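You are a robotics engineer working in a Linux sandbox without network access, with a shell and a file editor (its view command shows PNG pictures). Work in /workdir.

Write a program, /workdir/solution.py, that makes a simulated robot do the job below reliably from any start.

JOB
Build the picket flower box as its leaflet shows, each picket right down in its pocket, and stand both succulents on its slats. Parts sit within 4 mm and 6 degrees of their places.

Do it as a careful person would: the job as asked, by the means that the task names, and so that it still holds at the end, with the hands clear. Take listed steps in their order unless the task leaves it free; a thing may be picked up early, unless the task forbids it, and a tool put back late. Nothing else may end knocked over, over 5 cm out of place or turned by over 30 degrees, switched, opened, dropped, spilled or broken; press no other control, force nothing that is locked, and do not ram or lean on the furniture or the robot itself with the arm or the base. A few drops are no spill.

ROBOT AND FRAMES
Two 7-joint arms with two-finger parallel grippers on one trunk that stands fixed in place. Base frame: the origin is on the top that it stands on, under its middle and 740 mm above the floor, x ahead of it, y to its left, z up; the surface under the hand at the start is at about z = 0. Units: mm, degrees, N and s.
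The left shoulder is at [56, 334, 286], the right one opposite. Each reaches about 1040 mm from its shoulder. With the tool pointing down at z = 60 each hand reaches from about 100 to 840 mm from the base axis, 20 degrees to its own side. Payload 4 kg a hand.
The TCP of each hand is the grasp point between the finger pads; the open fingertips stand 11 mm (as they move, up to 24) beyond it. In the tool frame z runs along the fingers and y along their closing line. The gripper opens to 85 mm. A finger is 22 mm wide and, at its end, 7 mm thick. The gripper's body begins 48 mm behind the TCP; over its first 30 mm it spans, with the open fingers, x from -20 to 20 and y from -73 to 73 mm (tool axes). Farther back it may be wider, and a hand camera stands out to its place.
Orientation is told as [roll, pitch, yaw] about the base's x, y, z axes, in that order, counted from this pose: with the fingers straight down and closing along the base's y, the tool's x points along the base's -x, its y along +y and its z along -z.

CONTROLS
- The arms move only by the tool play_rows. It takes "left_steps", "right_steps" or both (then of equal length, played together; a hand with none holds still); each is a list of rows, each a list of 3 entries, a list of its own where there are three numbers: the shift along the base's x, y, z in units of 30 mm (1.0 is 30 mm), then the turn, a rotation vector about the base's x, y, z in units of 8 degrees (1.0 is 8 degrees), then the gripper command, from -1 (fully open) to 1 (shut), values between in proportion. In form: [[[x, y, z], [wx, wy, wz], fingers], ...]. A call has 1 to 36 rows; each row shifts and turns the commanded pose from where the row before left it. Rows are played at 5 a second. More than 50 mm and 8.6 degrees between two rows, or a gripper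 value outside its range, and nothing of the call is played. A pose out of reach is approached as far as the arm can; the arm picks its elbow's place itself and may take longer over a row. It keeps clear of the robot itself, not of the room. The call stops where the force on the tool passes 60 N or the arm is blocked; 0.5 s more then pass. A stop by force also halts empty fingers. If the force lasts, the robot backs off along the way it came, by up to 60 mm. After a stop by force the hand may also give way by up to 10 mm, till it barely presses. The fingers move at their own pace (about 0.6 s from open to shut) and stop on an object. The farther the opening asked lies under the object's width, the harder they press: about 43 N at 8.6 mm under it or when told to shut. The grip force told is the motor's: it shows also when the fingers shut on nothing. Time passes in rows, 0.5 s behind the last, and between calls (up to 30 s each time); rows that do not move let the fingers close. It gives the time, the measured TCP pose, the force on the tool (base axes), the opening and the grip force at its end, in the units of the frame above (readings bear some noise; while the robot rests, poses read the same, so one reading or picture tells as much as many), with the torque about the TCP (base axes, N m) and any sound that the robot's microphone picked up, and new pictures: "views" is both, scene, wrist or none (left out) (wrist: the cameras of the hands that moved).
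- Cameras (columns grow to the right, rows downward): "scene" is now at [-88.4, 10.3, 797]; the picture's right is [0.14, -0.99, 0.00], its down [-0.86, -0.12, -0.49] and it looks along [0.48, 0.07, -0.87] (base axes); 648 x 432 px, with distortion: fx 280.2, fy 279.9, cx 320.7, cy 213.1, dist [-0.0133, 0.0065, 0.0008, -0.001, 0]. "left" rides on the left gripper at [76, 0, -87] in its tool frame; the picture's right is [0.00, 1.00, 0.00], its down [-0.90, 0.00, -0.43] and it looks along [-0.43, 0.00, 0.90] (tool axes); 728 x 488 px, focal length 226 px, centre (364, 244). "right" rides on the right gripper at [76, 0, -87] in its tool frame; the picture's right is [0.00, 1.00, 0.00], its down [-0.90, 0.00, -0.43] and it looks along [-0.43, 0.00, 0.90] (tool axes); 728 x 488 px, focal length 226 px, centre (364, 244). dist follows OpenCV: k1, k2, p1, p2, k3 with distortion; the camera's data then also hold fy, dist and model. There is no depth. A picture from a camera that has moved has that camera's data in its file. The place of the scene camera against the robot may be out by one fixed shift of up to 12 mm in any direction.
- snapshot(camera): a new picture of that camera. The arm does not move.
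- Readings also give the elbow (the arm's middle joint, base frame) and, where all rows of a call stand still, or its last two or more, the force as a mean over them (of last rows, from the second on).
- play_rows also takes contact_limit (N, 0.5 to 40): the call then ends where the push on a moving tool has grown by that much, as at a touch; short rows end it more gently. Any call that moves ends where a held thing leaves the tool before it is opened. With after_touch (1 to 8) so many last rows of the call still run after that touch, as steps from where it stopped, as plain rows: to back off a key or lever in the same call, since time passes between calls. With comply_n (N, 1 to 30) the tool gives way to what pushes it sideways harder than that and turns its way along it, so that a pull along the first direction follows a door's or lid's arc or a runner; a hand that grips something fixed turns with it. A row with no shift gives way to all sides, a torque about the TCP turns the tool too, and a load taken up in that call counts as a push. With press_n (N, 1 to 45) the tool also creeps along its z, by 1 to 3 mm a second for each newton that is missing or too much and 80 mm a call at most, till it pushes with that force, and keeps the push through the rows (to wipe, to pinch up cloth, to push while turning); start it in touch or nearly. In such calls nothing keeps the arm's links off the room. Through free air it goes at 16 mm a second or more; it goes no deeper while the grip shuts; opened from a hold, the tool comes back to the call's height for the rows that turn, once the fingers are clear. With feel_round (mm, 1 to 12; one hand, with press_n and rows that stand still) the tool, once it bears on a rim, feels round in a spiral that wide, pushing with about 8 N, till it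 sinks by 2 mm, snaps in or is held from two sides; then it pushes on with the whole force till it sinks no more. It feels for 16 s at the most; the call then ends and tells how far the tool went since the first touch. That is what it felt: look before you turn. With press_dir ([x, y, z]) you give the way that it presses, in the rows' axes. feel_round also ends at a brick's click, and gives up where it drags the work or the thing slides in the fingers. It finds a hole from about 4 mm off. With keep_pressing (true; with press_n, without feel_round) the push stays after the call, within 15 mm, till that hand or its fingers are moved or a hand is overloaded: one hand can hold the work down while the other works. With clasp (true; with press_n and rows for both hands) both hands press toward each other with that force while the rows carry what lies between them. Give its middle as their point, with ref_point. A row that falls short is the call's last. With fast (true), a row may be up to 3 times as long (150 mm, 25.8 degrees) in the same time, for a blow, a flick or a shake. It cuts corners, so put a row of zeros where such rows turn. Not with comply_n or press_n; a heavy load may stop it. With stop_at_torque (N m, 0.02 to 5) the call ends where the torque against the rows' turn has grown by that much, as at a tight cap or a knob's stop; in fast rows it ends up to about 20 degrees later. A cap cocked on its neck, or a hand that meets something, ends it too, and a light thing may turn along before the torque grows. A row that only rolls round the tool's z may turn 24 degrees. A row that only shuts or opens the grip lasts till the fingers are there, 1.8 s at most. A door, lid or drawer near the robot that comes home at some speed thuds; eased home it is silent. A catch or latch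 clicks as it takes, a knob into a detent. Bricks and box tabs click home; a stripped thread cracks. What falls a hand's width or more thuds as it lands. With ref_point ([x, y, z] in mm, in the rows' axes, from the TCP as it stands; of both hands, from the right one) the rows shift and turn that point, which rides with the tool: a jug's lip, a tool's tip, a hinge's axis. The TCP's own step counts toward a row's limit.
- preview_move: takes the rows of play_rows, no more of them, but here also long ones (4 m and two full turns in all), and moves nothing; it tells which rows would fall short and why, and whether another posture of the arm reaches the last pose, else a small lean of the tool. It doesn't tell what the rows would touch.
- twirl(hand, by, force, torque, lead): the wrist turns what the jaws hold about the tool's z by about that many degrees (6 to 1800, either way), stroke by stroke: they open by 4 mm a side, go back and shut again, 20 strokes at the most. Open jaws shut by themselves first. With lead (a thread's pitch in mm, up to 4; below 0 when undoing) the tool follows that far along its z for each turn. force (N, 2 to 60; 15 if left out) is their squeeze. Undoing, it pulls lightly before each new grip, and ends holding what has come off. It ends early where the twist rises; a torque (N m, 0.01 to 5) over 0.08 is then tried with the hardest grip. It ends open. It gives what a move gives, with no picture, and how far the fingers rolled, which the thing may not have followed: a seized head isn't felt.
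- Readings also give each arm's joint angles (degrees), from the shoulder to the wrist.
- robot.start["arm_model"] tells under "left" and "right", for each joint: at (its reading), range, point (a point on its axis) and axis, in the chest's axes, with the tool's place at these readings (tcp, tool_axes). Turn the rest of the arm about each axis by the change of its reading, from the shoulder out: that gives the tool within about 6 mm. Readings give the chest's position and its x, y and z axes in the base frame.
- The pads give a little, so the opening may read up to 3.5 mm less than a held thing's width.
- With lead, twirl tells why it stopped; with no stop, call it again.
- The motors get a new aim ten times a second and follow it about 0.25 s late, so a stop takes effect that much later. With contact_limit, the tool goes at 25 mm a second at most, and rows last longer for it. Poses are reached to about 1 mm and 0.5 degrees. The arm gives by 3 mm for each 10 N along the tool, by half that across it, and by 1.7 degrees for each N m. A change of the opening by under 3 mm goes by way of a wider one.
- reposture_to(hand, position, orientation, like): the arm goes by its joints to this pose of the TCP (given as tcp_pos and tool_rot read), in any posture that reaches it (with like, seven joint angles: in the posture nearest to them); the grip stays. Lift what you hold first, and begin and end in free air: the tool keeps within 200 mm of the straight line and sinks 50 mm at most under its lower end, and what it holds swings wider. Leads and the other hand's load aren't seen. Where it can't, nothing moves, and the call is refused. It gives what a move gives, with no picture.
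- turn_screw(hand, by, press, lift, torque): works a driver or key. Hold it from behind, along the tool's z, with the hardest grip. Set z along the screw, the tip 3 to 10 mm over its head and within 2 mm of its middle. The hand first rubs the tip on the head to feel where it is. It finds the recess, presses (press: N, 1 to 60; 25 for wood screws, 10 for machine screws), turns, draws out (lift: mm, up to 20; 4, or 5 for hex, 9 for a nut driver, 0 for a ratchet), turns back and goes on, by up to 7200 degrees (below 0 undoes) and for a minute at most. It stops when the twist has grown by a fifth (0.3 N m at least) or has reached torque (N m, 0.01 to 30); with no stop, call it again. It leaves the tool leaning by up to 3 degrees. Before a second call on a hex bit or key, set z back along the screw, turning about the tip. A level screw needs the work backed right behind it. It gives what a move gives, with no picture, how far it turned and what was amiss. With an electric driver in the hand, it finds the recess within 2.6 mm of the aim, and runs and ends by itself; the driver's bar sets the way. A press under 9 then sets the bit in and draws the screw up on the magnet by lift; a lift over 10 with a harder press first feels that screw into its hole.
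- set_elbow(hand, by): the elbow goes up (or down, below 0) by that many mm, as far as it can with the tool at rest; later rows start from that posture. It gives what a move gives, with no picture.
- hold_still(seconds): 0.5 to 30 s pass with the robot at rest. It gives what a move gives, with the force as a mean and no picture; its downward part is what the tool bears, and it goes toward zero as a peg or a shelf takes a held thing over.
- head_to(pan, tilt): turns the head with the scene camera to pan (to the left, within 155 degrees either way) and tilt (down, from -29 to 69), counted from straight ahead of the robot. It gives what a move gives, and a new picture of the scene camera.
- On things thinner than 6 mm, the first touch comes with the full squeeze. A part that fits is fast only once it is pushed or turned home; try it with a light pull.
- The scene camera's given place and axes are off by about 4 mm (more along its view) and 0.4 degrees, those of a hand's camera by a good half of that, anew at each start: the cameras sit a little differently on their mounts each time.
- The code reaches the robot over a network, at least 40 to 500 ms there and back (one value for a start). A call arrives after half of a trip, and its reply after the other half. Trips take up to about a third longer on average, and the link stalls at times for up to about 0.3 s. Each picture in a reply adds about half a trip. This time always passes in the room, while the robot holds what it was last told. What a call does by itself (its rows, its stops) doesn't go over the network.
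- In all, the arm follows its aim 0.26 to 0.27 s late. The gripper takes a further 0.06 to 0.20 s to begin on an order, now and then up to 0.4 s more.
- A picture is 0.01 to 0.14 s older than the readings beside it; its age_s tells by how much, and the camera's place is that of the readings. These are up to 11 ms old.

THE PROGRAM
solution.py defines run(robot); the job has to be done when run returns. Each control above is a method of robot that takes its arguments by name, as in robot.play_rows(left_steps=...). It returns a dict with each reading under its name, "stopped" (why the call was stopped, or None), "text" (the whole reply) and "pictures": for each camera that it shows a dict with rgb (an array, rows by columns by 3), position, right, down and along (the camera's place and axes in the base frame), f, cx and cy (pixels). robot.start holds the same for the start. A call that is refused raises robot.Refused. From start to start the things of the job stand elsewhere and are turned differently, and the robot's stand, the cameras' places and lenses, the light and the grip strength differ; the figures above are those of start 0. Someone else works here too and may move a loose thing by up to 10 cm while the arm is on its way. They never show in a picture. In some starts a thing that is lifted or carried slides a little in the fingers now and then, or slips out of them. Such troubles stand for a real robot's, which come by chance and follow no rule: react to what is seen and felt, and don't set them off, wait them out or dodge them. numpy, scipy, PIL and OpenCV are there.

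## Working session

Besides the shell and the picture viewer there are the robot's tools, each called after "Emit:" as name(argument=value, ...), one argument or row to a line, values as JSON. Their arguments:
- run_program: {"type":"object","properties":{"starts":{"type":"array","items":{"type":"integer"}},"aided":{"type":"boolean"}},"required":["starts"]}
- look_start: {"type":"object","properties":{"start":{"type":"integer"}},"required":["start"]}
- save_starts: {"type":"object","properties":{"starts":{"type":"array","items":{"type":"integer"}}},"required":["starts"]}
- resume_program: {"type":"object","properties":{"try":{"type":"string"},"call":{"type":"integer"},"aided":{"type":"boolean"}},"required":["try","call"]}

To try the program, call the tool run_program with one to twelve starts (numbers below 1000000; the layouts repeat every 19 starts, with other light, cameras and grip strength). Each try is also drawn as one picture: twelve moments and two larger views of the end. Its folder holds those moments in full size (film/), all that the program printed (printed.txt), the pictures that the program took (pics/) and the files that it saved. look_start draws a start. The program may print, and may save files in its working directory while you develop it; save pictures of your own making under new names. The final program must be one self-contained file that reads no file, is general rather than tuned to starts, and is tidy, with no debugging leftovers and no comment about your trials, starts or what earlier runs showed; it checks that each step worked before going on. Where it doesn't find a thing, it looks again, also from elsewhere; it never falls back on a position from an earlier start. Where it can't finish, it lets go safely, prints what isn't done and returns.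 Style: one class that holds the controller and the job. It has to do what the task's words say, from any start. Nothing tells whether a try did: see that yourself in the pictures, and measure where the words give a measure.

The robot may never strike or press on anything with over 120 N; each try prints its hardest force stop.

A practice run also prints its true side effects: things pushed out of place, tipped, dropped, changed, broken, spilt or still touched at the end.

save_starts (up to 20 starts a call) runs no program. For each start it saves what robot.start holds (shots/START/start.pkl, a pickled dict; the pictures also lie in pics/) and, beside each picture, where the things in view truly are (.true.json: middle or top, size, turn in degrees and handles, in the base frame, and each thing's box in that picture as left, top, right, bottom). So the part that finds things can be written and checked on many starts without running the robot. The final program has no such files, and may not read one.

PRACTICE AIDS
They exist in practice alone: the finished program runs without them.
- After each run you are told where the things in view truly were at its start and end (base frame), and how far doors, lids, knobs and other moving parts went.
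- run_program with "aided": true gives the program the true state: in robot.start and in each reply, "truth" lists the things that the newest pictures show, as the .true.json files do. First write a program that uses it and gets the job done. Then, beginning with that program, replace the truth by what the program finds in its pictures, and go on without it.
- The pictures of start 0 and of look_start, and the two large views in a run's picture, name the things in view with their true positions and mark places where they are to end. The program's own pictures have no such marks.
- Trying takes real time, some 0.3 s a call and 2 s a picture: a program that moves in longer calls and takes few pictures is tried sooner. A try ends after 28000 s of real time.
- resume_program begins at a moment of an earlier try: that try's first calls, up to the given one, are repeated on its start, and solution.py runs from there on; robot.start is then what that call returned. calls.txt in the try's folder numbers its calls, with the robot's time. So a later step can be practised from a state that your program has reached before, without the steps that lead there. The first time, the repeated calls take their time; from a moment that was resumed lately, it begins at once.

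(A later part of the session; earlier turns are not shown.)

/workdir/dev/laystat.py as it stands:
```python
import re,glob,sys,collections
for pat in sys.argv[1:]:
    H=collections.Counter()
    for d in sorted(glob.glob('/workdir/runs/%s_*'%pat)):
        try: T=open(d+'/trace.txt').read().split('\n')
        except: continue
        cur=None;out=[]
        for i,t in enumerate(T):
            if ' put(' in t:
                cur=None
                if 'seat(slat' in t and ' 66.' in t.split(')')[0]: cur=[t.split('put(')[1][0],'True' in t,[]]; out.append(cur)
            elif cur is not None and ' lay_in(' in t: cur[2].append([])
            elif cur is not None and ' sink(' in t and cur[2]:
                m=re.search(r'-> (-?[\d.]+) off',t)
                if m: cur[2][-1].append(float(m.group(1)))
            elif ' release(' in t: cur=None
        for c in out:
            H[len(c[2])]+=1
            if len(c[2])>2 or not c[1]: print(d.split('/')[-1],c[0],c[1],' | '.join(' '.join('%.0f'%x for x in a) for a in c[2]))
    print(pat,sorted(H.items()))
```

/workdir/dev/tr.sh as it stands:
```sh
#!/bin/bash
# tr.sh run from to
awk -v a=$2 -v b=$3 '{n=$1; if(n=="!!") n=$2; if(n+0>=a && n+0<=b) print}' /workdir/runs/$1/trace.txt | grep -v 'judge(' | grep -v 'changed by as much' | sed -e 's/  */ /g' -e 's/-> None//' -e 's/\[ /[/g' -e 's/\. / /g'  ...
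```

Emit:
run_program(
  starts=[152,153,154,155,156,157,158,159,160,161,162,163],
)

```text
start 152: the program ran to its end; ended at 1103 s after 483 calls; force stops 0; side effects: none; picture: runs/030_start152/film.png
truly, at the start (base frame, mm): pot slat middle [280.0, 445.0, 19.0], turned 0.0 degrees; potted succulent middle [205.0, -272.0, 48.0], turned 17.0 degrees; pot slat middle [280.0, 385.0, 19.0], turned 0.0 degrees; potted succulent middle [343.0, -273.0, 48.0], turned 2.0 degrees; tall green picket middle [426.0, 305.0, 97.0], turned -90.0 degrees; tall green picket middle [426.0, -105.0, 97.0], turned -90.0 degrees; bare pine picket middle [368.0, 305.0, 83.0], turned -90.0 degrees; bare pine picket middle [368.0, -105.0, 83.0], turned -90.0 degrees; bare pine picket middle [252.0, 305.0, 83.0], turned -90.0 degrees; bare pine picket middle [310.0, -105.0, 83.0], turned -90.0 degrees; short white picket middle [194.0, 305.0, 70.0], turned -90.0 degrees; short white picket middle [310.0, 305.0, 70.0], turned -90.0 degrees; short white picket middle [194.0, -105.0, 70.0], turned -90.0 degrees; short white picket middle [252.0, -105.0, 70.0], turned -90.0 degrees; flower box leaflet middle [580.0, 100.0, 133.0], turned -90.0 degrees; picket board middle [310.0, 100.0, 19.0], turned -90.0 degrees
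truly, at the end (base frame, mm): pot slat middle [289.0, 100.0, 73.0], turned -90.0 degrees; potted succulent middle [266.0, 61.0, 116.0], turned -27.0 degrees; pot slat middle [243.0, 101.0, 73.0], turned -90.0 degrees; potted succulent middle [266.0, 140.0, 116.0], turned 2.0 degrees; tall green picket middle [335.0, 99.0, 107.0], turned 90.0 degrees; tall green picket middle [196.0, 100.0, 107.0], turned -90.0 degrees; bare pine picket middle [334.0, 159.0, 93.0], turned 89.0 degrees; bare pine picket middle [196.0, 42.0, 93.0], turned -90.0 degrees; bare pine picket middle [196.0, 159.0, 93.0], turned -90.0 degrees; bare pine picket middle [334.0, 41.0, 93.0], turned -90.0 degrees; short white picket middle [294.0, 2.0, 80.0], turned 180.0 degrees; short white picket middle [236.0, 3.0, 80.0], turned 0.0 degrees; short white picket middle [295.0, 198.0, 80.0], turned 0.0 degrees; short white picket middle [237.0, 199.0, 80.0], turned 0.0 degrees
 60 detour(<slat [ 13.6 284.8 12. 0. 0. 0.3] L>, seat(slat [-23. 0. 66.])) -> move(left <slat [ 13.6 284.8 12. 0. 0. 0.3] L> cost 
 449 pick(move(left <pot [ -60. -372. 12. 0. 0. 0.] R> cost 75 grip [ 13.5 -0. 50.2 -159.8 -66.2 21. ] open 74/74 to [ -0. -40. 80
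calls 483 clock 1102.5 probes 16

start 153: the program ran to its end; ended at 1094 s after 424 calls; force stops 0; side effects: none; picture: runs/030_start153/film.png
truly, at the start (base frame, mm): pot slat middle [280.0, 245.0, 19.0], turned 0.0 degrees; potted succulent middle [179.0, -412.0, 48.0], turned -71.0 degrees; pot slat middle [280.0, 185.0, 19.0], turned 0.0 degrees; potted succulent middle [392.0, -430.0, 48.0], turned 34.0 degrees; tall green picket middle [426.0, 105.0, 97.0], turned -90.0 degrees; tall green picket middle [426.0, -305.0, 97.0], turned -90.0 degrees; bare pine picket middle [368.0, 105.0, 83.0], turned -90.0 degrees; bare pine picket middle [368.0, -305.0, 83.0], turned -90.0 degrees; bare pine picket middle [252.0, 105.0, 83.0], turned -90.0 degrees; bare pine picket middle [310.0, -305.0, 83.0], turned -90.0 degrees; short white picket middle [194.0, 105.0, 70.0], turned -90.0 degrees; short white picket middle [310.0, 105.0, 70.0], turned -90.0 degrees; short white picket middle [194.0, -305.0, 70.0], turned -90.0 degrees; short white picket middle [252.0, -305.0, 70.0], turned -90.0 degrees; flower box leaflet middle [594.0, -97.0, 133.0], turned -90.0 degrees; flower box frame middle [265.0, -100.0, 43.0], turned -90.0 degrees
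truly, at the end (base frame, mm): pot slat middle [242.0, -99.0, 73.0], turned -90.0 degrees; potted succulent middle [267.0, -138.0, 116.0], turned -41.0 degrees; pot slat middle [288.0, -99.0, 73.0], turned 90.0 degrees; potted succulent middle [265.0, -58.0, 116.0], turned 153.0 degrees; tall green picket middle [197.0, -99.0, 107.0], turned -90.0 degrees; tall green picket middle [334.0, -99.0, 107.0], turned 90.0 degrees; bare pine picket middle [335.0, -41.0, 93.0], turned -90.0 degrees; bare pine picket middle [335.0, -157.0, 93.0], turned 90.0 degrees; bare pine picket middle [197.0, -157.0, 93.0], turned 90.0 degrees; bare pine picket middle [197.0, -41.0, 93.0], turned -90.0 degrees; short white picket middle [236.0, -1.0, 80.0], turned -179.0 degrees; short white picket middle [295.0, -1.0, 80.0], turned 0.0 degrees; short white picket middle [296.0, -198.0, 80.0], turned 0.0 degrees; short white picket middle [236.0, -197.0, 80.0], turned 0.0 degrees

calls 424 clock 1093.0 probes 15

start 154: the program ran to its end; ended at 1104 s after 457 calls; force stops 0; side effects: none; picture: runs/030_start154/film.png
truly, at the start (base frame, mm): pot slat middle [330.0, 245.0, 19.0], turned 0.0 degrees; potted succulent middle [258.0, -467.0, 48.0], turned 148.0 degrees; pot slat middle [314.0, 166.0, 19.0], turned -178.0 degrees; potted succulent middle [451.0, -401.0, 48.0], turned 167.0 degrees; tall green picket middle [476.0, 105.0, 97.0], turned -90.0 degrees; tall green picket middle [476.0, -305.0, 97.0], turned -90.0 degrees; bare pine picket middle [418.0, 105.0, 83.0], turned -90.0 degrees; bare pine picket middle [418.0, -305.0, 83.0], turned -90.0 degrees; bare pine picket middle [302.0, 105.0, 83.0], turned -90.0 degrees; bare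 pine picket middle [360.0, -305.0, 83.0], turned -90.0 degrees; short white picket middle [244.0, 105.0, 70.0], turned -90.0 degrees; short white picket middle [360.0, 105.0, 70.0], turned -90.0 degrees; short white picket middle [244.0, -305.0, 70.0], turned -90.0 degrees; short white picket middle [302.0, -305.0, 70.0], turned -90.0 degrees; flower box leaflet middle [641.0, -135.0, 133.0], turned -92.0 degrees; flower box frame middle [315.0, -100.0, 43.0], turned -90.0 degrees
truly, at the end (base frame, mm): pot slat middle [338.0, -101.0, 73.0], turned 90.0 degrees; potted succulent middle [315.0, -138.0, 116.0], turned -152.0 degrees; pot slat middle [292.0, -99.0, 73.0], turned -90.0 degrees; potted succulent middle [315.0, -59.0, 116.0], turned 167.0 degrees; tall green picket middle [246.0, -99.0, 107.0], turned 90.0 degrees; tall green picket middle [383.0, -99.0, 107.0], turned -90.0 degrees; bare pine picket middle [246.0, -40.0, 93.0], turned 90.0 degrees; bare pine picket middle [383.0, -158.0, 93.0], turned 90.0 degrees; bare pine picket middle [383.0, -42.0, 93.0], turned -90.0 degrees; bare pine picket middle [246.0, -158.0, 93.0], turned 90.0 degrees; short white picket middle [285.0, -1.0, 80.0], turned -180.0 degrees; short white picket middle [345.0, -2.0, 80.0], turned 0.0 degrees; short white picket middle [286.0, -198.0, 80.0], turned -1.0 degrees; short white picket middle [344.0, -198.0, 80.0], turned 0.0 degrees
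 104 detour(<slat [ -2.1 266. 12. 0. 0. 2.4] L>, seat(slat [-23. 0. 66.])) -> None cpu5
 104 settle(<slat [ -2.1 266. 12. 0. 0. 2.4] L>) -> False 
 104 drag(<slat [ -2.1 266. 12. 0. 0. 2.4] L>) -> None <slat [ -2.1 266. 12. 0. 0. 2.4] L LOST>
 109 hunt(<slat [ -2.1 266. 12. 0. 0. 2.4] L LOST>) -> None <slat [ -1.4 290.8 12. 0. 0. 5.1] L> cpu15
calls 457 clock 1104.1 probes 18

start 155: the program ran to its end; ended at 1156 s after 429 calls; force stops 0; side effects: none; picture: runs/030_start155/film.png
truly, at the start (base frame, mm): pot slat middle [280.0, 345.0, 19.0], turned 0.0 degrees; potted succulent middle [207.0, -341.0, 48.0], turned -111.0 degrees; pot slat middle [280.0, 285.0, 19.0], turned 0.0 degrees; potted succulent middle [381.0, -308.0, 48.0], turned -95.0 degrees; tall green picket middle [426.0, 205.0, 97.0], turned -90.0 degrees; tall green picket middle [426.0, -205.0, 97.0], turned -90.0 degrees; bare pine picket middle [368.0, 205.0, 83.0], turned -90.0 degrees; bare pine picket middle [368.0, -205.0, 83.0], turned -90.0 degrees; bare pine picket middle [252.0, 205.0, 83.0], turned -90.0 degrees; bare pine picket middle [310.0, -205.0, 83.0], turned -90.0 degrees; short white picket middle [194.0, 205.0, 70.0], turned -90.0 degrees; short white picket middle [310.0, 205.0, 70.0], turned -90.0 degrees; short white picket middle [194.0, -205.0, 70.0], turned -90.0 degrees; short white picket middle [252.0, -205.0, 70.0], turned -90.0 degrees; flower box frame middle [265.0, 0.0, 43.0], turned -90.0 degrees; picket board middle [310.0, 0.0, 19.0], turned -90.0 degrees
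truly, at the end (base frame, mm): pot slat middle [242.0, 1.0, 73.0], turned -90.0 degrees; potted succulent middle [266.0, -40.0, 116.0], turned -111.0 degrees; pot slat middle [288.0, -1.0, 73.0], turned 90.0 degrees; potted succulent middle [265.0, 41.0, 116.0], turned -149.0 degrees; tall green picket middle [334.0, -1.0, 107.0], turned 89.0 degrees; tall green picket middle [197.0, 1.0, 107.0], turned 90.0 degrees; bare pine picket middle [334.0, 59.0, 93.0], turned -90.0 degrees; bare pine picket middle [334.0, -58.0, 93.0], turned 90.0 degrees; bare pine picket middle [197.0, 60.0, 93.0], turned -90.0 degrees; bare pine picket middle [196.0, -58.0, 93.0], turned -90.0 degrees; short white picket middle [237.0, 99.0, 80.0], turned 180.0 degrees; short white picket middle [295.0, 98.0, 80.0], turned 0.0 degrees; short white picket middle [235.0, -98.0, 80.0], turned 0.0 degrees; short white picket middle [294.0, -98.0, 80.0], turned 0.0 degrees

calls 429 clock 1155.3 probes 15

start 156: the program ran to its end; ended at 1095 s after 451 calls; force stops 0; side effects: none; picture: runs/030_start156/film.png
truly, at the start (base frame, mm): pot slat middle [330.0, 295.0, 19.0], turned 0.0 degrees; potted succulent middle [221.0, -399.0, 48.0], turned -149.0 degrees; pot slat middle [330.0, 235.0, 19.0], turned 0.0 degrees; potted succulent middle [428.0, -415.0, 48.0], turned 80.0 degrees; tall green picket middle [476.0, 155.0, 97.0], turned -90.0 degrees; tall green picket middle [476.0, -255.0, 97.0], turned -90.0 degrees; bare pine picket middle [418.0, 155.0, 83.0], turned -90.0 degrees; bare pine picket middle [418.0, -255.0, 83.0], turned -90.0 degrees; bare pine picket middle [302.0, 155.0, 83.0], turned -90.0 degrees; bare pine picket middle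 [360.0, -255.0, 83.0], turned -90.0 degrees; short white picket middle [244.0, 155.0, 70.0], turned -90.0 degrees; short white picket middle [360.0, 155.0, 70.0], turned -90.0 degrees; short white picket middle [244.0, -255.0, 70.0], turned -90.0 degrees; short white picket middle [302.0, -255.0, 70.0], turned -90.0 degrees; flower box leaflet middle [641.0, -85.0, 133.0], turned -91.0 degrees; flower box frame middle [315.0, -50.0, 43.0], turned -90.0 degrees
truly, at the end (base frame, mm): pot slat middle [292.0, -49.0, 73.0], turned -90.0 degrees; potted succulent middle [314.0, -91.0, 116.0], turned -73.0 degrees; pot slat middle [338.0, -49.0, 73.0], turned 90.0 degrees; potted succulent middle [318.0, -10.0, 116.0], turned 80.0 degrees; tall green picket middle [385.0, -51.0, 107.0], turned 90.0 degrees; tall green picket middle [248.0, -50.0, 107.0], turned 90.0 degrees; bare pine picket middle [384.0, 8.0, 93.0], turned 90.0 degrees; bare pine picket middle [248.0, -108.0, 93.0], turned 90.0 degrees; bare pine picket middle [246.0, 8.0, 93.0], turned 90.0 degrees; bare pine picket middle [385.0, -109.0, 93.0], turned 90.0 degrees; short white picket middle [346.0, 48.0, 80.0], turned -180.0 degrees; short white picket middle [287.0, 47.0, 80.0], turned 0.0 degrees; short white picket middle [286.0, -149.0, 80.0], turned 0.0 degrees; short white picket middle [345.0, -149.0, 80.0], turned 0.0 degrees

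calls 451 clock 1094.5 probes 16

start 157: the program ran to its end; ended at 1199 s after 446 calls; force stops 0; side effects: none; picture: runs/030_start157/film.png
truly, at the start (base frame, mm): pot slat middle [330.0, 295.0, 19.0], turned 0.0 degrees; potted succulent middle [258.0, -334.0, 48.0], turned -155.0 degrees; pot slat middle [330.0, 235.0, 19.0], turned 0.0 degrees; potted succulent middle [393.0, -324.0, 48.0], turned 178.0 degrees; tall green picket middle [476.0, 155.0, 97.0], turned -90.0 degrees; tall green picket middle [476.0, -255.0, 97.0], turned -90.0 degrees; bare pine picket middle [418.0, 155.0, 83.0], turned -90.0 degrees; bare pine picket middle [418.0, -255.0, 83.0], turned -90.0 degrees; bare pine picket middle [302.0, 155.0, 83.0], turned -90.0 degrees; bare pine picket middle [360.0, -255.0, 83.0], turned -90.0 degrees; short white picket middle [244.0, 155.0, 70.0], turned -90.0 degrees; short white picket middle [360.0, 155.0, 70.0], turned -90.0 degrees; short white picket middle [244.0, -255.0, 70.0], turned -90.0 degrees; short white picket middle [302.0, -255.0, 70.0], turned -90.0 degrees; flower box leaflet middle [642.0, 29.0, 133.0], turned -92.0 degrees; flower box frame middle [315.0, -50.0, 43.0], turned -90.0 degrees
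truly, at the end (base frame, mm): pot slat middle [292.0, -51.0, 73.0], turned -90.0 degrees; potted succulent middle [315.0, -90.0, 116.0], turned -5.0 degrees; pot slat middle [338.0, -50.0, 73.0], turned -90.0 degrees; potted succulent middle [316.0, -10.0, 116.0], turned -62.0 degrees; tall green picket middle [385.0, -51.0, 107.0], turned 90.0 degrees; tall green picket middle [247.0, -50.0, 107.0], turned 90.0 degrees; bare pine picket middle [385.0, 7.0, 93.0], turned 90.0 degrees; bare pine picket middle [247.0, -110.0, 93.0], turned 90.0 degrees; bare pine picket middle [247.0, 8.0, 93.0], turned -90.0 degrees; bare pine picket middle [385.0, -109.0, 93.0], turned -90.0 degrees; short white picket middle [346.0, 48.0, 80.0], turned 180.0 degrees; short white picket middle [287.0, 48.0, 80.0], turned 0.0 degrees; short white picket middle [345.0, -149.0, 80.0], turned 0.0 degrees; short white picket middle [286.0, -149.0, 80.0], turned 0.0 degrees
47 STOP stopped in row 8 (right hand): the held thing left the tool; the commanded pose is now the
47 travel RAISED the part slipped out of the fingers
 49 hunt(<slat [ 14.2 284.2 136.8 -0.1 -0.1 0.1] L LOST>) -> None <slat [ 15.4 285.1 12. 0. 0. -0.1] L> cpu16
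calls 446 clock 1198.4 probes 15

start 158: the program ran to its end; ended at 1292 s after 523 calls; force stops 0; side effects: none; picture: runs/030_start158/film.png
truly, at the start (base frame, mm): pot slat middle [280.0, 345.0, 19.0], turned 0.0 degrees; potted succulent middle [195.0, -346.0, 48.0], turned 91.0 degrees; pot slat middle [280.0, 285.0, 19.0], turned 0.0 degrees; potted succulent middle [392.0, -303.0, 48.0], turned -151.0 degrees; tall green picket middle [426.0, 205.0, 97.0], turned -90.0 degrees; tall green picket middle [426.0, -205.0, 97.0], turned -90.0 degrees; bare pine picket middle [368.0, 205.0, 83.0], turned -90.0 degrees; bare pine picket middle [368.0, -205.0, 83.0], turned -90.0 degrees; bare pine picket middle [252.0, 205.0, 83.0], turned -90.0 degrees; bare pine picket middle [310.0, -205.0, 83.0], turned -90.0 degrees; short white picket middle [194.0, 205.0, 70.0], turned -90.0 degrees; short white picket middle [310.0, 205.0, 70.0], turned -90.0 degrees; short white picket middle [194.0, -205.0, 70.0], turned -90.0 degrees; short white picket middle [252.0, -205.0, 70.0], turned -90.0 degrees; flower box leaflet middle [591.0, -27.0, 133.0], turned -87.0 degrees; flower box frame middle [265.0, 0.0, 43.0], turned -90.0 degrees
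truly, at the end (base frame, mm): pot slat middle [242.0, 2.0, 73.0], turned -90.0 degrees; potted succulent middle [264.0, -39.0, 116.0], turned 86.0 degrees; pot slat middle [289.0, 0.0, 73.0], turned 90.0 degrees; potted succulent middle [265.0, 40.0, 116.0], turned -151.0 degrees; tall green picket middle [333.0, 1.0, 107.0], turned 90.0 degrees; tall green picket middle [197.0, 1.0, 107.0], turned 90.0 degrees; bare pine picket middle [333.0, 59.0, 93.0], turned -90.0 degrees; bare pine picket middle [333.0, -58.0, 93.0], turned 90.0 degrees; bare pine picket middle [197.0, 59.0, 93.0], turned -90.0 degrees; bare pine picket middle [196.0, -58.0, 93.0], turned 90.0 degrees; short white picket middle [236.0, 99.0, 80.0], turned -180.0 degrees; short white picket middle [295.0, 99.0, 80.0], turned -180.0 degrees; short white picket middle [236.0, -98.0, 80.0], turned 0.0 degrees; short white picket middle [294.0, -98.0, 80.0], turned 0.0 degrees

calls 523 clock 1291.3 probes 25

start 159: the program ran to its end; ended at 1171 s after 479 calls; force stops 0; side effects: none; picture: runs/030_start159/film.png
truly, at the start (base frame, mm): pot slat middle [330.0, 295.0, 19.0], turned 0.0 degrees; potted succulent middle [241.0, -341.0, 48.0], turned -129.0 degrees; pot slat middle [330.0, 235.0, 19.0], turned 0.0 degrees; potted succulent middle [431.0, -468.0, 26.0], turned -162.0 degrees; tall green picket middle [476.0, 155.0, 97.0], turned -90.0 degrees; tall green picket middle [476.0, -255.0, 97.0], turned -90.0 degrees; bare pine picket middle [418.0, 155.0, 83.0], turned -90.0 degrees; bare pine picket middle [418.0, -255.0, 83.0], turned -90.0 degrees; bare pine picket middle [302.0, 155.0, 83.0], turned -90.0 degrees; bare pine picket middle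 [360.0, -255.0, 83.0], turned -90.0 degrees; short white picket middle [244.0, 155.0, 70.0], turned -90.0 degrees; short white picket middle [360.0, 155.0, 70.0], turned -90.0 degrees; short white picket middle [244.0, -255.0, 70.0], turned -90.0 degrees; short white picket middle [302.0, -255.0, 70.0], turned -90.0 degrees; flower box frame middle [315.0, -50.0, 43.0], turned -90.0 degrees; picket board middle [360.0, -50.0, 19.0], turned -90.0 degrees
truly, at the end (base frame, mm): pot slat middle [292.0, -50.0, 73.0], turned -90.0 degrees; potted succulent middle [316.0, -11.0, 116.0], turned -158.0 degrees; pot slat middle [339.0, -51.0, 73.0], turned 90.0 degrees; potted succulent middle [316.0, -88.0, 116.0], turned -124.0 degrees; tall green picket middle [384.0, -51.0, 107.0], turned 90.0 degrees; tall green picket middle [247.0, -50.0, 107.0], turned -90.0 degrees; bare pine picket middle [384.0, 9.0, 93.0], turned -90.0 degrees; bare pine picket middle [247.0, -108.0, 93.0], turned 90.0 degrees; bare pine picket middle [247.0, 8.0, 93.0], turned 90.0 degrees; bare pine picket middle [384.0, -108.0, 93.0], turned 90.0 degrees; short white picket middle [345.0, 48.0, 80.0], turned -180.0 degrees; short white picket middle [286.0, 47.0, 80.0], turned 0.0 degrees; short white picket middle [344.0, -149.0, 80.0], turned 0.0 degrees; short white picket middle [286.0, -149.0, 80.0], turned 0.0 degrees
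90 STOP stopped in row 16 (left hand): the held thing left the tool; the commanded pose is now the
90 travel RAISED the part slipped out of the fingers
 90 hunt(<green [ 140.2 90.5 101.8 0.2 0. -170.7] S LOST>) -> None <green [149.9 126.7 12. 0. 0. 158.4] L> cpu16
191 STOP stopped in row 8 (right hand): the held thing left the tool; the commanded pose is now the
191 travel RAISED the part slipped out of the fingers
 191 hunt(<pine [ 102.7 -205.2 140.7 0.2 -0.1 90.2] S LOST>) -> None <pine [ 101. -203.8 12. 1. -0.2 90.3] S> cpu20
 440 is_seated(<pot [ -0. -40. 80. -0. 0. -30.] R seated>, [view63]) -> False 
 443 is_seated(<pot [ -0. -40. 80. -0. 0. -30.] R seated>, [view64]) -> False 
 446 is_seated(<pot [ -0. -40. 80. -0. 0. -30.] R seated>, [view65]) -> False 
 446 hunt(<pot [ -0. -40. 80. -0. 0. -30.] R LOST>) -> None <pot [ -2.9 -37.9 80. 0. 0. 0. ] R> cpu26
calls 479 clock 1171.3 probes 16

start 160: the program ran to its end; ended at 1098 s after 439 calls; force stops 0; side effects: none; picture: runs/030_start160/film.png
truly, at the start (base frame, mm): pot slat middle [280.0, 345.0, 19.0], turned 0.0 degrees; potted succulent middle [200.0, -297.0, 48.0], turned -55.0 degrees; pot slat middle [280.0, 285.0, 19.0], turned 0.0 degrees; potted succulent middle [384.0, -322.0, 48.0], turned 149.0 degrees; tall green picket middle [426.0, 205.0, 97.0], turned -90.0 degrees; tall green picket middle [426.0, -205.0, 97.0], turned -90.0 degrees; bare pine picket middle [368.0, 205.0, 83.0], turned -90.0 degrees; bare pine picket middle [368.0, -205.0, 83.0], turned -90.0 degrees; bare pine picket middle [252.0, 205.0, 83.0], turned -90.0 degrees; bare pine picket middle [310.0, -205.0, 83.0], turned -90.0 degrees; short white picket middle [194.0, 205.0, 70.0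], turned -90.0 degrees; short white picket middle [310.0, 205.0, 70.0], turned -90.0 degrees; short white picket middle [194.0, -205.0, 70.0], turned -90.0 degrees; short white picket middle [252.0, -205.0, 70.0], turned -90.0 degrees; flower box leaflet middle [580.0, 0.0, 133.0], turned -90.0 degrees; flower box frame middle [265.0, 0.0, 43.0], turned -90.0 degrees
truly, at the end (base frame, mm): pot slat middle [242.0, -1.0, 73.0], turned -90.0 degrees; potted succulent middle [266.0, 40.0, 116.0], turned -55.0 degrees; pot slat middle [289.0, -1.0, 73.0], turned 90.0 degrees; potted succulent middle [267.0, -40.0, 116.0], turned -61.0 degrees; tall green picket middle [334.0, 0.0, 107.0], turned 90.0 degrees; tall green picket middle [197.0, -1.0, 107.0], turned -90.0 degrees; bare pine picket middle [334.0, 59.0, 93.0], turned -90.0 degrees; bare pine picket middle [335.0, -58.0, 93.0], turned 90.0 degrees; bare pine picket middle [197.0, 58.0, 93.0], turned -90.0 degrees; bare pine picket middle [197.0, -58.0, 93.0], turned -90.0 degrees; short white picket middle [237.0, 98.0, 80.0], turned -180.0 degrees; short white picket middle [296.0, 99.0, 80.0], turned -180.0 degrees; short white picket middle [236.0, -99.0, 80.0], turned 0.0 degrees; short white picket middle [294.0, -99.0, 80.0], turned 0.0 degrees

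calls 439 clock 1097.3 probes 14

start 161: the program ran to its end; ended at 1014 s after 442 calls; force stops 0; side effects: none; picture: runs/030_start161/film.png
truly, at the start (base frame, mm): pot slat middle [330.0, 245.0, 19.0], turned 0.0 degrees; potted succulent middle [270.0, -470.0, 48.0], turned -78.0 degrees; pot slat middle [330.0, 185.0, 19.0], turned 0.0 degrees; potted succulent middle [407.0, -426.0, 48.0], turned -29.0 degrees; tall green picket middle [476.0, 105.0, 97.0], turned -90.0 degrees; tall green picket middle [476.0, -305.0, 97.0], turned -90.0 degrees; bare pine picket middle [418.0, 105.0, 83.0], turned -90.0 degrees; bare pine picket middle [418.0, -305.0, 83.0], turned -90.0 degrees; bare pine picket middle [302.0, 105.0, 83.0], turned -90.0 degrees; bare pine picket middle [360.0, -305.0, 83.0], turned -90.0 degrees; short white picket middle [244.0, 105.0, 70.0], turned -90.0 degrees; short white picket middle [360.0, 105.0, 70.0], turned -90.0 degrees; short white picket middle [244.0, -305.0, 70.0], turned -90.0 degrees; short white picket middle [302.0, -305.0, 70.0], turned -90.0 degrees; flower box leaflet middle [640.0, -71.0, 133.0], turned -88.0 degrees; picket board middle [360.0, -100.0, 19.0], turned -90.0 degrees
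truly, at the end (base frame, mm): pot slat middle [292.0, -101.0, 73.0], turned 90.0 degrees; potted succulent middle [317.0, -141.0, 116.0], turned -19.0 degrees; pot slat middle [339.0, -101.0, 73.0], turned 90.0 degrees; potted succulent middle [314.0, -62.0, 116.0], turned 122.0 degrees; tall green picket middle [246.0, -101.0, 107.0], turned 90.0 degrees; tall green picket middle [384.0, -100.0, 107.0], turned -90.0 degrees; bare pine picket middle [246.0, -41.0, 93.0], turned -90.0 degrees; bare pine picket middle [384.0, -160.0, 93.0], turned 90.0 degrees; bare pine picket middle [384.0, -41.0, 93.0], turned -90.0 degrees; bare pine picket middle [246.0, -160.0, 93.0], turned 90.0 degrees; short white picket middle [287.0, -3.0, 80.0], turned 180.0 degrees; short white picket middle [345.0, -3.0, 80.0], turned 0.0 degrees; short white picket middle [286.0, -199.0, 80.0], turned 0.0 degrees; short white picket middle [344.0, -198.0, 80.0], turned 0.0 degrees

calls 442 clock 1013.8 probes 16

start 162: the program ran to its end; ended at 1061 s after 413 calls; force stops 0; side effects: none; picture: runs/030_start162/film.png
truly, at the start (base frame, mm): pot slat middle [330.0, 345.0, 19.0], turned 0.0 degrees; potted succulent middle [278.0, -366.0, 48.0], turned -79.0 degrees; pot slat middle [330.0, 285.0, 19.0], turned 0.0 degrees; potted succulent middle [413.0, -344.0, 48.0], turned 117.0 degrees; tall green picket middle [476.0, 205.0, 97.0], turned -90.0 degrees; tall green picket middle [476.0, -205.0, 97.0], turned -90.0 degrees; bare pine picket middle [418.0, 205.0, 83.0], turned -90.0 degrees; bare pine picket middle [418.0, -205.0, 83.0], turned -90.0 degrees; bare pine picket middle [302.0, 205.0, 83.0], turned -90.0 degrees; bare pine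 picket middle [360.0, -205.0, 83.0], turned -90.0 degrees; short white picket middle [244.0, 205.0, 70.0], turned -90.0 degrees; short white picket middle [360.0, 205.0, 70.0], turned -90.0 degrees; short white picket middle [244.0, -205.0, 70.0], turned -90.0 degrees; short white picket middle [302.0, -205.0, 70.0], turned -90.0 degrees; flower box frame middle [315.0, 0.0, 43.0], turned -90.0 degrees; flower box leaflet middle [647.0, 22.0, 133.0], turned -89.0 degrees
truly, at the end (base frame, mm): pot slat middle [292.0, 0.0, 73.0], turned -90.0 degrees; potted succulent middle [315.0, -39.0, 116.0], turned 87.0 degrees; pot slat middle [339.0, 0.0, 73.0], turned 90.0 degrees; potted succulent middle [316.0, 40.0, 116.0], turned -123.0 degrees; tall green picket middle [384.0, -1.0, 107.0], turned 90.0 degrees; tall green picket middle [246.0, 1.0, 107.0], turned -90.0 degrees; bare pine picket middle [385.0, 59.0, 93.0], turned -90.0 degrees; bare pine picket middle [246.0, -58.0, 93.0], turned -90.0 degrees; bare pine picket middle [246.0, 58.0, 93.0], turned -90.0 degrees; bare pine picket middle [383.0, -58.0, 93.0], turned -90.0 degrees; short white picket middle [344.0, 98.0, 80.0], turned 180.0 degrees; short white picket middle [287.0, 98.0, 80.0], turned 0.0 degrees; short white picket middle [344.0, -99.0, 80.0], turned 0.0 degrees; short white picket middle [286.0, -98.0, 80.0], turned 0.0 degrees
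 404 is_seated(<white [ -29.3 -98.3 22. 0. 0. -180. ] S seated>, [view52]) -> False 
 407 is_seated(<white [ -29.3 -98.3 22. 0. 0. -180. ] S seated>, [view53]) -> False 
calls 413 clock 1060.5 probes 14

start 163: the program ran to its end; ended at 989 s after 404 calls; force stops 0; side effects: none; picture: runs/030_start163/film.png
truly, at the start (base frame, mm): pot slat middle [280.0, 395.0, 19.0], turned 0.0 degrees; potted succulent middle [178.0, -294.0, 48.0], turned -24.0 degrees; pot slat middle [280.0, 335.0, 19.0], turned 0.0 degrees; potted succulent middle [397.0, -319.0, 48.0], turned 172.0 degrees; tall green picket middle [426.0, 255.0, 97.0], turned -90.0 degrees; tall green picket middle [426.0, -155.0, 97.0], turned -90.0 degrees; bare pine picket middle [368.0, 255.0, 83.0], turned -90.0 degrees; bare pine picket middle [368.0, -155.0, 83.0], turned -90.0 degrees; bare pine picket middle [252.0, 255.0, 83.0], turned -90.0 degrees; bare pine picket middle [310.0, -155.0, 83.0], turned -90.0 degrees; short white picket middle [194.0, 255.0, 70.0], turned -90.0 degrees; short white picket middle [310.0, 255.0, 70.0], turned -90.0 degrees; short white picket middle [194.0, -155.0, 70.0], turned -90.0 degrees; short white picket middle [252.0, -155.0, 70.0], turned -90.0 degrees; flower box leaflet middle [607.0, 67.0, 133.0], turned -90.0 degrees; flower box frame middle [265.0, 50.0, 43.0], turned -90.0 degrees
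truly, at the end (base frame, mm): pot slat middle [289.0, 52.0, 73.0], turned -90.0 degrees; potted succulent middle [266.0, 90.0, 116.0], turned -24.0 degrees; pot slat middle [242.0, 52.0, 73.0], turned -90.0 degrees; potted succulent middle [266.0, 11.0, 116.0], turned -38.0 degrees; tall green picket middle [335.0, 51.0, 107.0], turned -90.0 degrees; tall green picket middle [197.0, 51.0, 107.0], turned -90.0 degrees; bare pine picket middle [334.0, 110.0, 93.0], turned -90.0 degrees; bare pine picket middle [333.0, -8.0, 93.0], turned 90.0 degrees; bare pine picket middle [196.0, 110.0, 93.0], turned -90.0 degrees; bare pine picket middle [197.0, -7.0, 93.0], turned 90.0 degrees; short white picket middle [237.0, 149.0, 80.0], turned -180.0 degrees; short white picket middle [295.0, 149.0, 80.0], turned -180.0 degrees; short white picket middle [295.0, -48.0, 80.0], turned 0.0 degrees; short white picket middle [236.0, -48.0, 80.0], turned 0.0 degrees

calls 404 clock 988.5 probes 14
```

```bash
cd /workdir && python dev/laystat.py 030; dev/tr.sh 030_start159 415 480 190 | grep -v spot; echo; dev/tr.sh 030_start162 395 413 190
```

```text
030_start154 l True 1 4 3 | 0 3 3 | -0 4 4 | -1 3 -1
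030_start156 l True 0 7 | 0 8 | 1 4 -0
030_start157 r False 
030_start158 l True -0 8 | -3 8 | 0 8 | 1 8 | -0 8 | 0 3 4 | -0 8 | 0 8 | 0 8 | 0 8 | -0 4 4 | -0 5 -0
030 [(0, 1), (1, 17), (2, 4), (3, 1), (4, 1), (12, 1)]
 417 confirm(<pot [114.5 -382.4 19.6 59.8 61.9 -72.5] L>, [view59]) -> True <pot [113.3 -380.8 19.6 59.7 62 -72.4] L>
 421 put(right, seat(pot [0 -40 80]), [0 -40 80 0 0 -30]) -> True 
 421 travel(right, [0.3 -40.2 155.9 161.3 -43.2 42.9])  q[77 22 10 122 37 47 -125]
 424 track_load(right, view60)  [-25.7 0 44.1 173.8 0 46.7]
 424 track_frame(view60)  [315.6 -51.1 0 0 0 -0.1]
 426 sink( -12, 1.20, 4) -> 13.03 off [-0.7 0.6] F [-0.5, -0.2, 1.1] T [0.09, 0.19, -0.03]
 427 travel(right, [-0.1 -40 168.1 161.1 -43.2 43.3])  q[77 20 10 121 36 49 -124]
 430 track_load(right, view61)  [-29.1 -0.1 58.8 173.7 0 47.1]
 430 track_frame(view61)  [315.7 -51.2 0 0 0 -0.1]
 431 sink( -12, 1.20, 4) -> -3.44 off [-0.6 -0.1] F [0.6, 0.3, 0.1] T [0.03, 0.07, -0.02]
 432 release(right, 74.50)  
 434 inspect([<pot [0 -40 80 0 0 -30] R seated>], right)  
 434 travel(right, [-60 0 270 180 0 0], 85.00)  q[57 7 2 106 0 67 -55]
 437 track_frame(view62)  [315.5 -51.1 0 0 0 -0.2]
 437 is_seated(<pot [0 -40 80 0 0 -30] R seated>, [view62]) -> True 
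437 inspect([14], right)  
 437 travel(right, [-60 0 270 180 0 0], 85.00)  q[56 7 2 106 0 67 -54]
 440 track_frame(view63)  [315.5 -51.1 0 0 0 -0.1]
 440 is_seated(<green [68.8 0 22 0 0 90 ] S seated>, [view63]) -> True 
 440 is_seated(<green [-68.8 0 22 0 0 90 ] S seated>, [view63]) -> True 
 440 is_seated(<pine [-68.8 -58.6 22 0 0 -90 ] S seated>, [view63]) -> True 
 440 is_seated(<pine [68.8 -58.6 22 0 0 -90 ] S seated>, [view63]) -> True 
 440 is_seated(<pine [-68.8 58.6 22 0 0 -90 ] S seated>, [view63]) -> True 
 440 is_seated(<pine [68.8 58.6 22 0 0 90 ] S seated>, [view63]) -> True 
 440 is_seated(<white [-29.3 -98.3 22 0 0 -180 ] S seated>, [view63]) -> True 
 440 is_seated(<white [-29.3 98.3 22 0 0 -180 ] S seated>, [view63]) -> True 
 440 is_seated(<white [29.3 -98.3 22 0 0 -180 ] S seated>, [view63]) -> True 
 440 is_seated(<white [29.3 98.3 22 0 0 0 ] S seated>, [view63]) -> True 
 440 is_seated(<slat [-23 0 66 0 0 -90] S seated>, [view63]) -> True 
 440 is_seated(<slat [23 0 66 0 0 90] S seated>, [view63]) -> True 
 440 is_seated(<pot [0 40 80 0 0 -30] R seated>, [view63]) -> True 
 440 is_seated(<pot [0 -40 80 0 0 -30] R seated>, [view63]) -> False 
 440 travel(right, [-30 102 270 155.9 -90 0 ], 85.00)  q[65 20 9 88 -3 72 -116]
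 443 track_frame(view64)  [315.6 -51.2 0 0 0 -0.2]
 443 is_seated(<pot [0 -40 80 0 0 -30] R seated>, [view64]) -> False 
 443 travel(right, [-30 -102 270 155.9 90 0 ], 85.00)  q[38 0 0 114 0 66 22]
 446 track_frame(view65)  [315.5 -51.2 0 0 0 -0.1]
 446 is_seated(<pot [0 -40 80 0 0 -30] R seated>, [view65]) -> False 
446 fill(seat(slat [23 0 66]))  
446 fill(seat(slat [-23 0 66]))  
446 fill(seat(green [68.8 0 22 ]))  
446 fill(seat(green [-68.8 0 22 ]))  
446 fill(seat(pine [68.8 -58.6 22 ]))  
446 fill(seat(pine [-68.8 -58.6 22 ]))  
446 fill(seat(pine [68.8 58.6 22 ]))  
446 fill(seat(pine [-68.8 58.6 22 ]))  
446 fill(seat(white [-29.3 98.3 22 ]))  
446 fill(seat(white [29.3 98.3 22 ]))  
446 fill(seat(white [-29.3 -98.3 22 ]))  
446 fill(seat(white [29.3 -98.3 22 ]))  
446 fill(seat(pot [0 40 80]))  
446 fill(seat(pot [0 -40 80]))  cpu30
 446 hunt(<pot [0 -40 80 0 0 -30] R LOST>)  <pot [-2.9 -37.9 80 0 0 0 ] R> cpu26
 446 travel(right, [-100 -2 290 155.9 90 0 ], 85.00)  q[50 4 -11 106 1 70 -1]
 449 travel(right, [40 -2 290 155.9 90 0 ], 85.00)  q[42 15 -1 93 0 73 17]
 452 travel(right, [18 -160 290 173.9 46.6 0 ], 85.00)  q[31 0 8 110 0 70 6]
 455 travel(right, [-100 -78 290 155.9 -90 0 ], 85.00)  q[40 -6 -11 115 -1 70 -110]
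 458 pick(move(right <pot [-2.9 -37.9 80 0 0 0 ] R> cost 37 grip [0 0 52 -173.9 -46.6 0 ] open 74/74 to [0 -40 80 0 0 -60])) -> True gap 56.4
 458 travel(right, [-2.9 -37.9 185.1 173.9 46.6 0 ], 74.50)  q[34 15 -11 114 4 51 -18]
 461 confirm(<pot [-2.9 -37.9 80 0 0 0 ] R>, [view70]) -> True <pot [-2.6 -37.9 80 0 0 0 ] R>
 466 put(right, seat(pot [0 -40 80]), [0 -40 80 0 0 -60]) -> True 
 466 travel(right, [-0.4 -39.8 156.5 -173.8 46.6 0.2])  q[44 18 1 117 0 46 -73]
 469 track_load(right, view71)  [0.2 0 52.1 173.9 46.6 0 ]
 469 track_frame(view71)  [315.6 -51.1 0 0 0 -0.1]
 470 sink( -12, 1.20, 4) -> 0.73 off [0.1 0.7] F [-0.2, -0.4, -0.4] T [0.02, 0.02, 0.03]
 471 release(right, 74.50)  
 473 inspect([<pot [0 -40 80 0 0 -60] R seated>], right)  
 473 travel(right, [-60 0 270 180 0 0], 85.00)  q[48 7 -8 106 1 67 -56]
 476 track_frame(view72)  [315.5 -51.1 0 0 0 -0.1]
 476 is_seated(<pot [0 -40 80 0 0 -60] R seated>, [view72]) -> True 
476 travel(right, [24.1 -440 340 180 0 0 ], 85.00)  q[-3 1 27 99 0 80 31]

 395 sink( -12, 1.20, 4) -> -0.29 off [0.4 0.2] F [-0.4, -0.2, -0.7] T [-0.04, 0.0, 0.01]
 396 release(right, 74.50)  
 398 inspect([<pot [0 -40 80 0 0 165] R seated>], right)  
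 398 travel(right, [-60 0 270 180 0 0], 85.00)  q[50 13 -12 99 3 68 -62]
 401 track_frame(view51)  [316.2 -0.9 0 0 0 -0.2]
 401 is_seated(<pot [0 -40 80 0 0 165] R seated>, [view51]) -> True 
401 inspect([14], right)  
 401 travel(right, [-60 0 270 180 0 0], 85.00)  q[50 13 -11 99 3 68 -63]
 404 track_frame(view52)  [316.1 -0.8 0 0 0 -0.2]
 404 is_seated(<green [68.8 0 22 0 0 -90 ] S seated>, [view52]) -> True 
 404 is_seated(<green [-68.8 0 22 0 0 90 ] S seated>, [view52]) -> True 
 404 is_seated(<pine [-68.8 58.6 22 0 0 90 ] S seated>, [view52]) -> True 
 404 is_seated(<pine [68.8 58.6 22 0 0 90 ] S seated>, [view52]) -> True 
 404 is_seated(<pine [68.8 -58.6 22 0 0 90 ] S seated>, [view52]) -> True 
 404 is_seated(<pine [-68.8 -58.6 22 0 0 90 ] S seated>, [view52]) -> True 
 404 is_seated(<white [-29.3 98.3 22 0 0 -180 ] S seated>, [view52]) -> True 
 404 is_seated(<white [29.3 98.3 22 0 0 0 ] S seated>, [view52]) -> True 
 404 is_seated(<white [29.3 -98.3 22 0 0 -180 ] S seated>, [view52]) -> True 
 404 is_seated(<white [-29.3 -98.3 22 0 0 -180 ] S seated>, [view52]) -> False 
 404 is_seated(<slat [23 0 66 0 0 90] S seated>, [view52]) -> True 
 404 is_seated(<slat [-23 0 66 0 0 -90] S seated>, [view52]) -> True 
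 404 is_seated(<pot [0 -40 80 0 0 165] R seated>, [view52]) -> True 
 404 is_seated(<pot [0 40 80 0 0 120] R seated>, [view52]) -> True 
 404 travel(right, [-30 102 270 155.9 -90 0 ], 85.00)  q[62 26 0 79 0 75 -123]
 407 track_frame(view53)  [316 -0.9 0 0 0 -0.2]
 407 is_seated(<white [-29.3 -98.3 22 0 0 -180 ] S seated>, [view53]) -> False 
 407 travel(right, [-30 -102 270 155.9 90 0 ], 85.00)  q[30 5 -16 109 1 67 12]
 410 track_frame(view54)  [316.1 -0.8 0 0 0 -0.2]
 410 is_seated(<white [-29.3 -98.3 22 0 0 -180 ] S seated>, [view54]) -> True 
410 fill(seat(slat [23 0 66]))  
410 fill(seat(slat [-23 0 66]))  
410 fill(seat(green [68.8 0 22 ]))  
410 fill(seat(green [-68.8 0 22 ]))  
410 fill(seat(pine [68.8 -58.6 22 ]))  
410 fill(seat(pine [-68.8 -58.6 22 ]))  
410 fill(seat(pine [68.8 58.6 22 ]))  
410 fill(seat(pine [-68.8 58.6 22 ]))  
410 fill(seat(white [-29.3 98.3 22 ]))  
410 fill(seat(white [29.3 98.3 22 ]))  
410 fill(seat(white [-29.3 -98.3 22 ]))  
410 fill(seat(white [29.3 -98.3 22 ]))  
410 fill(seat(pot [0 40 80]))  
410 fill(seat(pot [0 -40 80]))  
410 travel(right, [27.5 -439.8 340 180 0.6 0 ], 85.00)  q[-5 -1 16 102 0 80 22]
```

```bash
cd /workdir && grep -n "slot_in\| put(" runs/030_start158/trace.txt | sed -e 's/  */ /g' | cut -c1-150; grep -c "track_load" runs/030_start158/trace.txt
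```

```text
150: 45 put(right, seat(slat [23. 0. 66.]), [23. 0. 66. 0. -0. 90.]) -> True 
186: 72 put(left, seat(slat [-23. 0. 66.]), [-23. -0. 66. -0. -0. -90.]) -> True cpu4
317: 220 put(left, seat(green [68.8 0. 22. ]), [ 68.8 0. 22. -0. -0. -90. ]) -> True 
340: 247 put(right, seat(green [-68.8 0. 22. ]), [-68.8 -0. 22. 0. 0. -90. ]) -> True 
362: 276 put(right, seat(pine [ 68.8 -58.6 22. ]), [ 68.8 -58.6 22. -0. 0. -90. ]) -> True 
385: 302 put(right, seat(pine [-68.8 -58.6 22. ]), [-68.8 -58.6 22. 0. -0. -90. ]) -> True 
409: 330 put(left, seat(pine [68.8 58.6 22. ]), [68.8 58.6 22. -0. 0. 90. ]) -> True 
432: 357 put(right, seat(pine [-68.8 58.6 22. ]), [-68.8 58.6 22. 0. 0. 90. ]) -> True 
455: 381 put(right, seat(white [-29.3 98.3 22. ]), [-29.3 98.3 22. -0. 0. 0. ]) -> True 
479: 410 put(left, seat(white [29.3 98.3 22. ]), [29.3 98.3 22. -0. -0. 0. ]) -> True 
503: 437 put(left, seat(white [-29.3 -98.3 22. ]), [ -29.3 -98.3 22. -0. -0. -180. ]) -> True 
527: 459 put(left, seat(white [ 29.3 -98.3 22. ]), [ 29.3 -98.3 22. -0. -0. -180. ]) -> True 
558: 483 put(right, seat(pot [ 0. 40. 80.]), [ 0. 40. 80. 0. 0. 0.]) -> True 
587: 505 put(left, seat(pot [ 0. -40. 80.]), [ -0. -40. 80. 0. 0. 0.]) -> True 
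25
```

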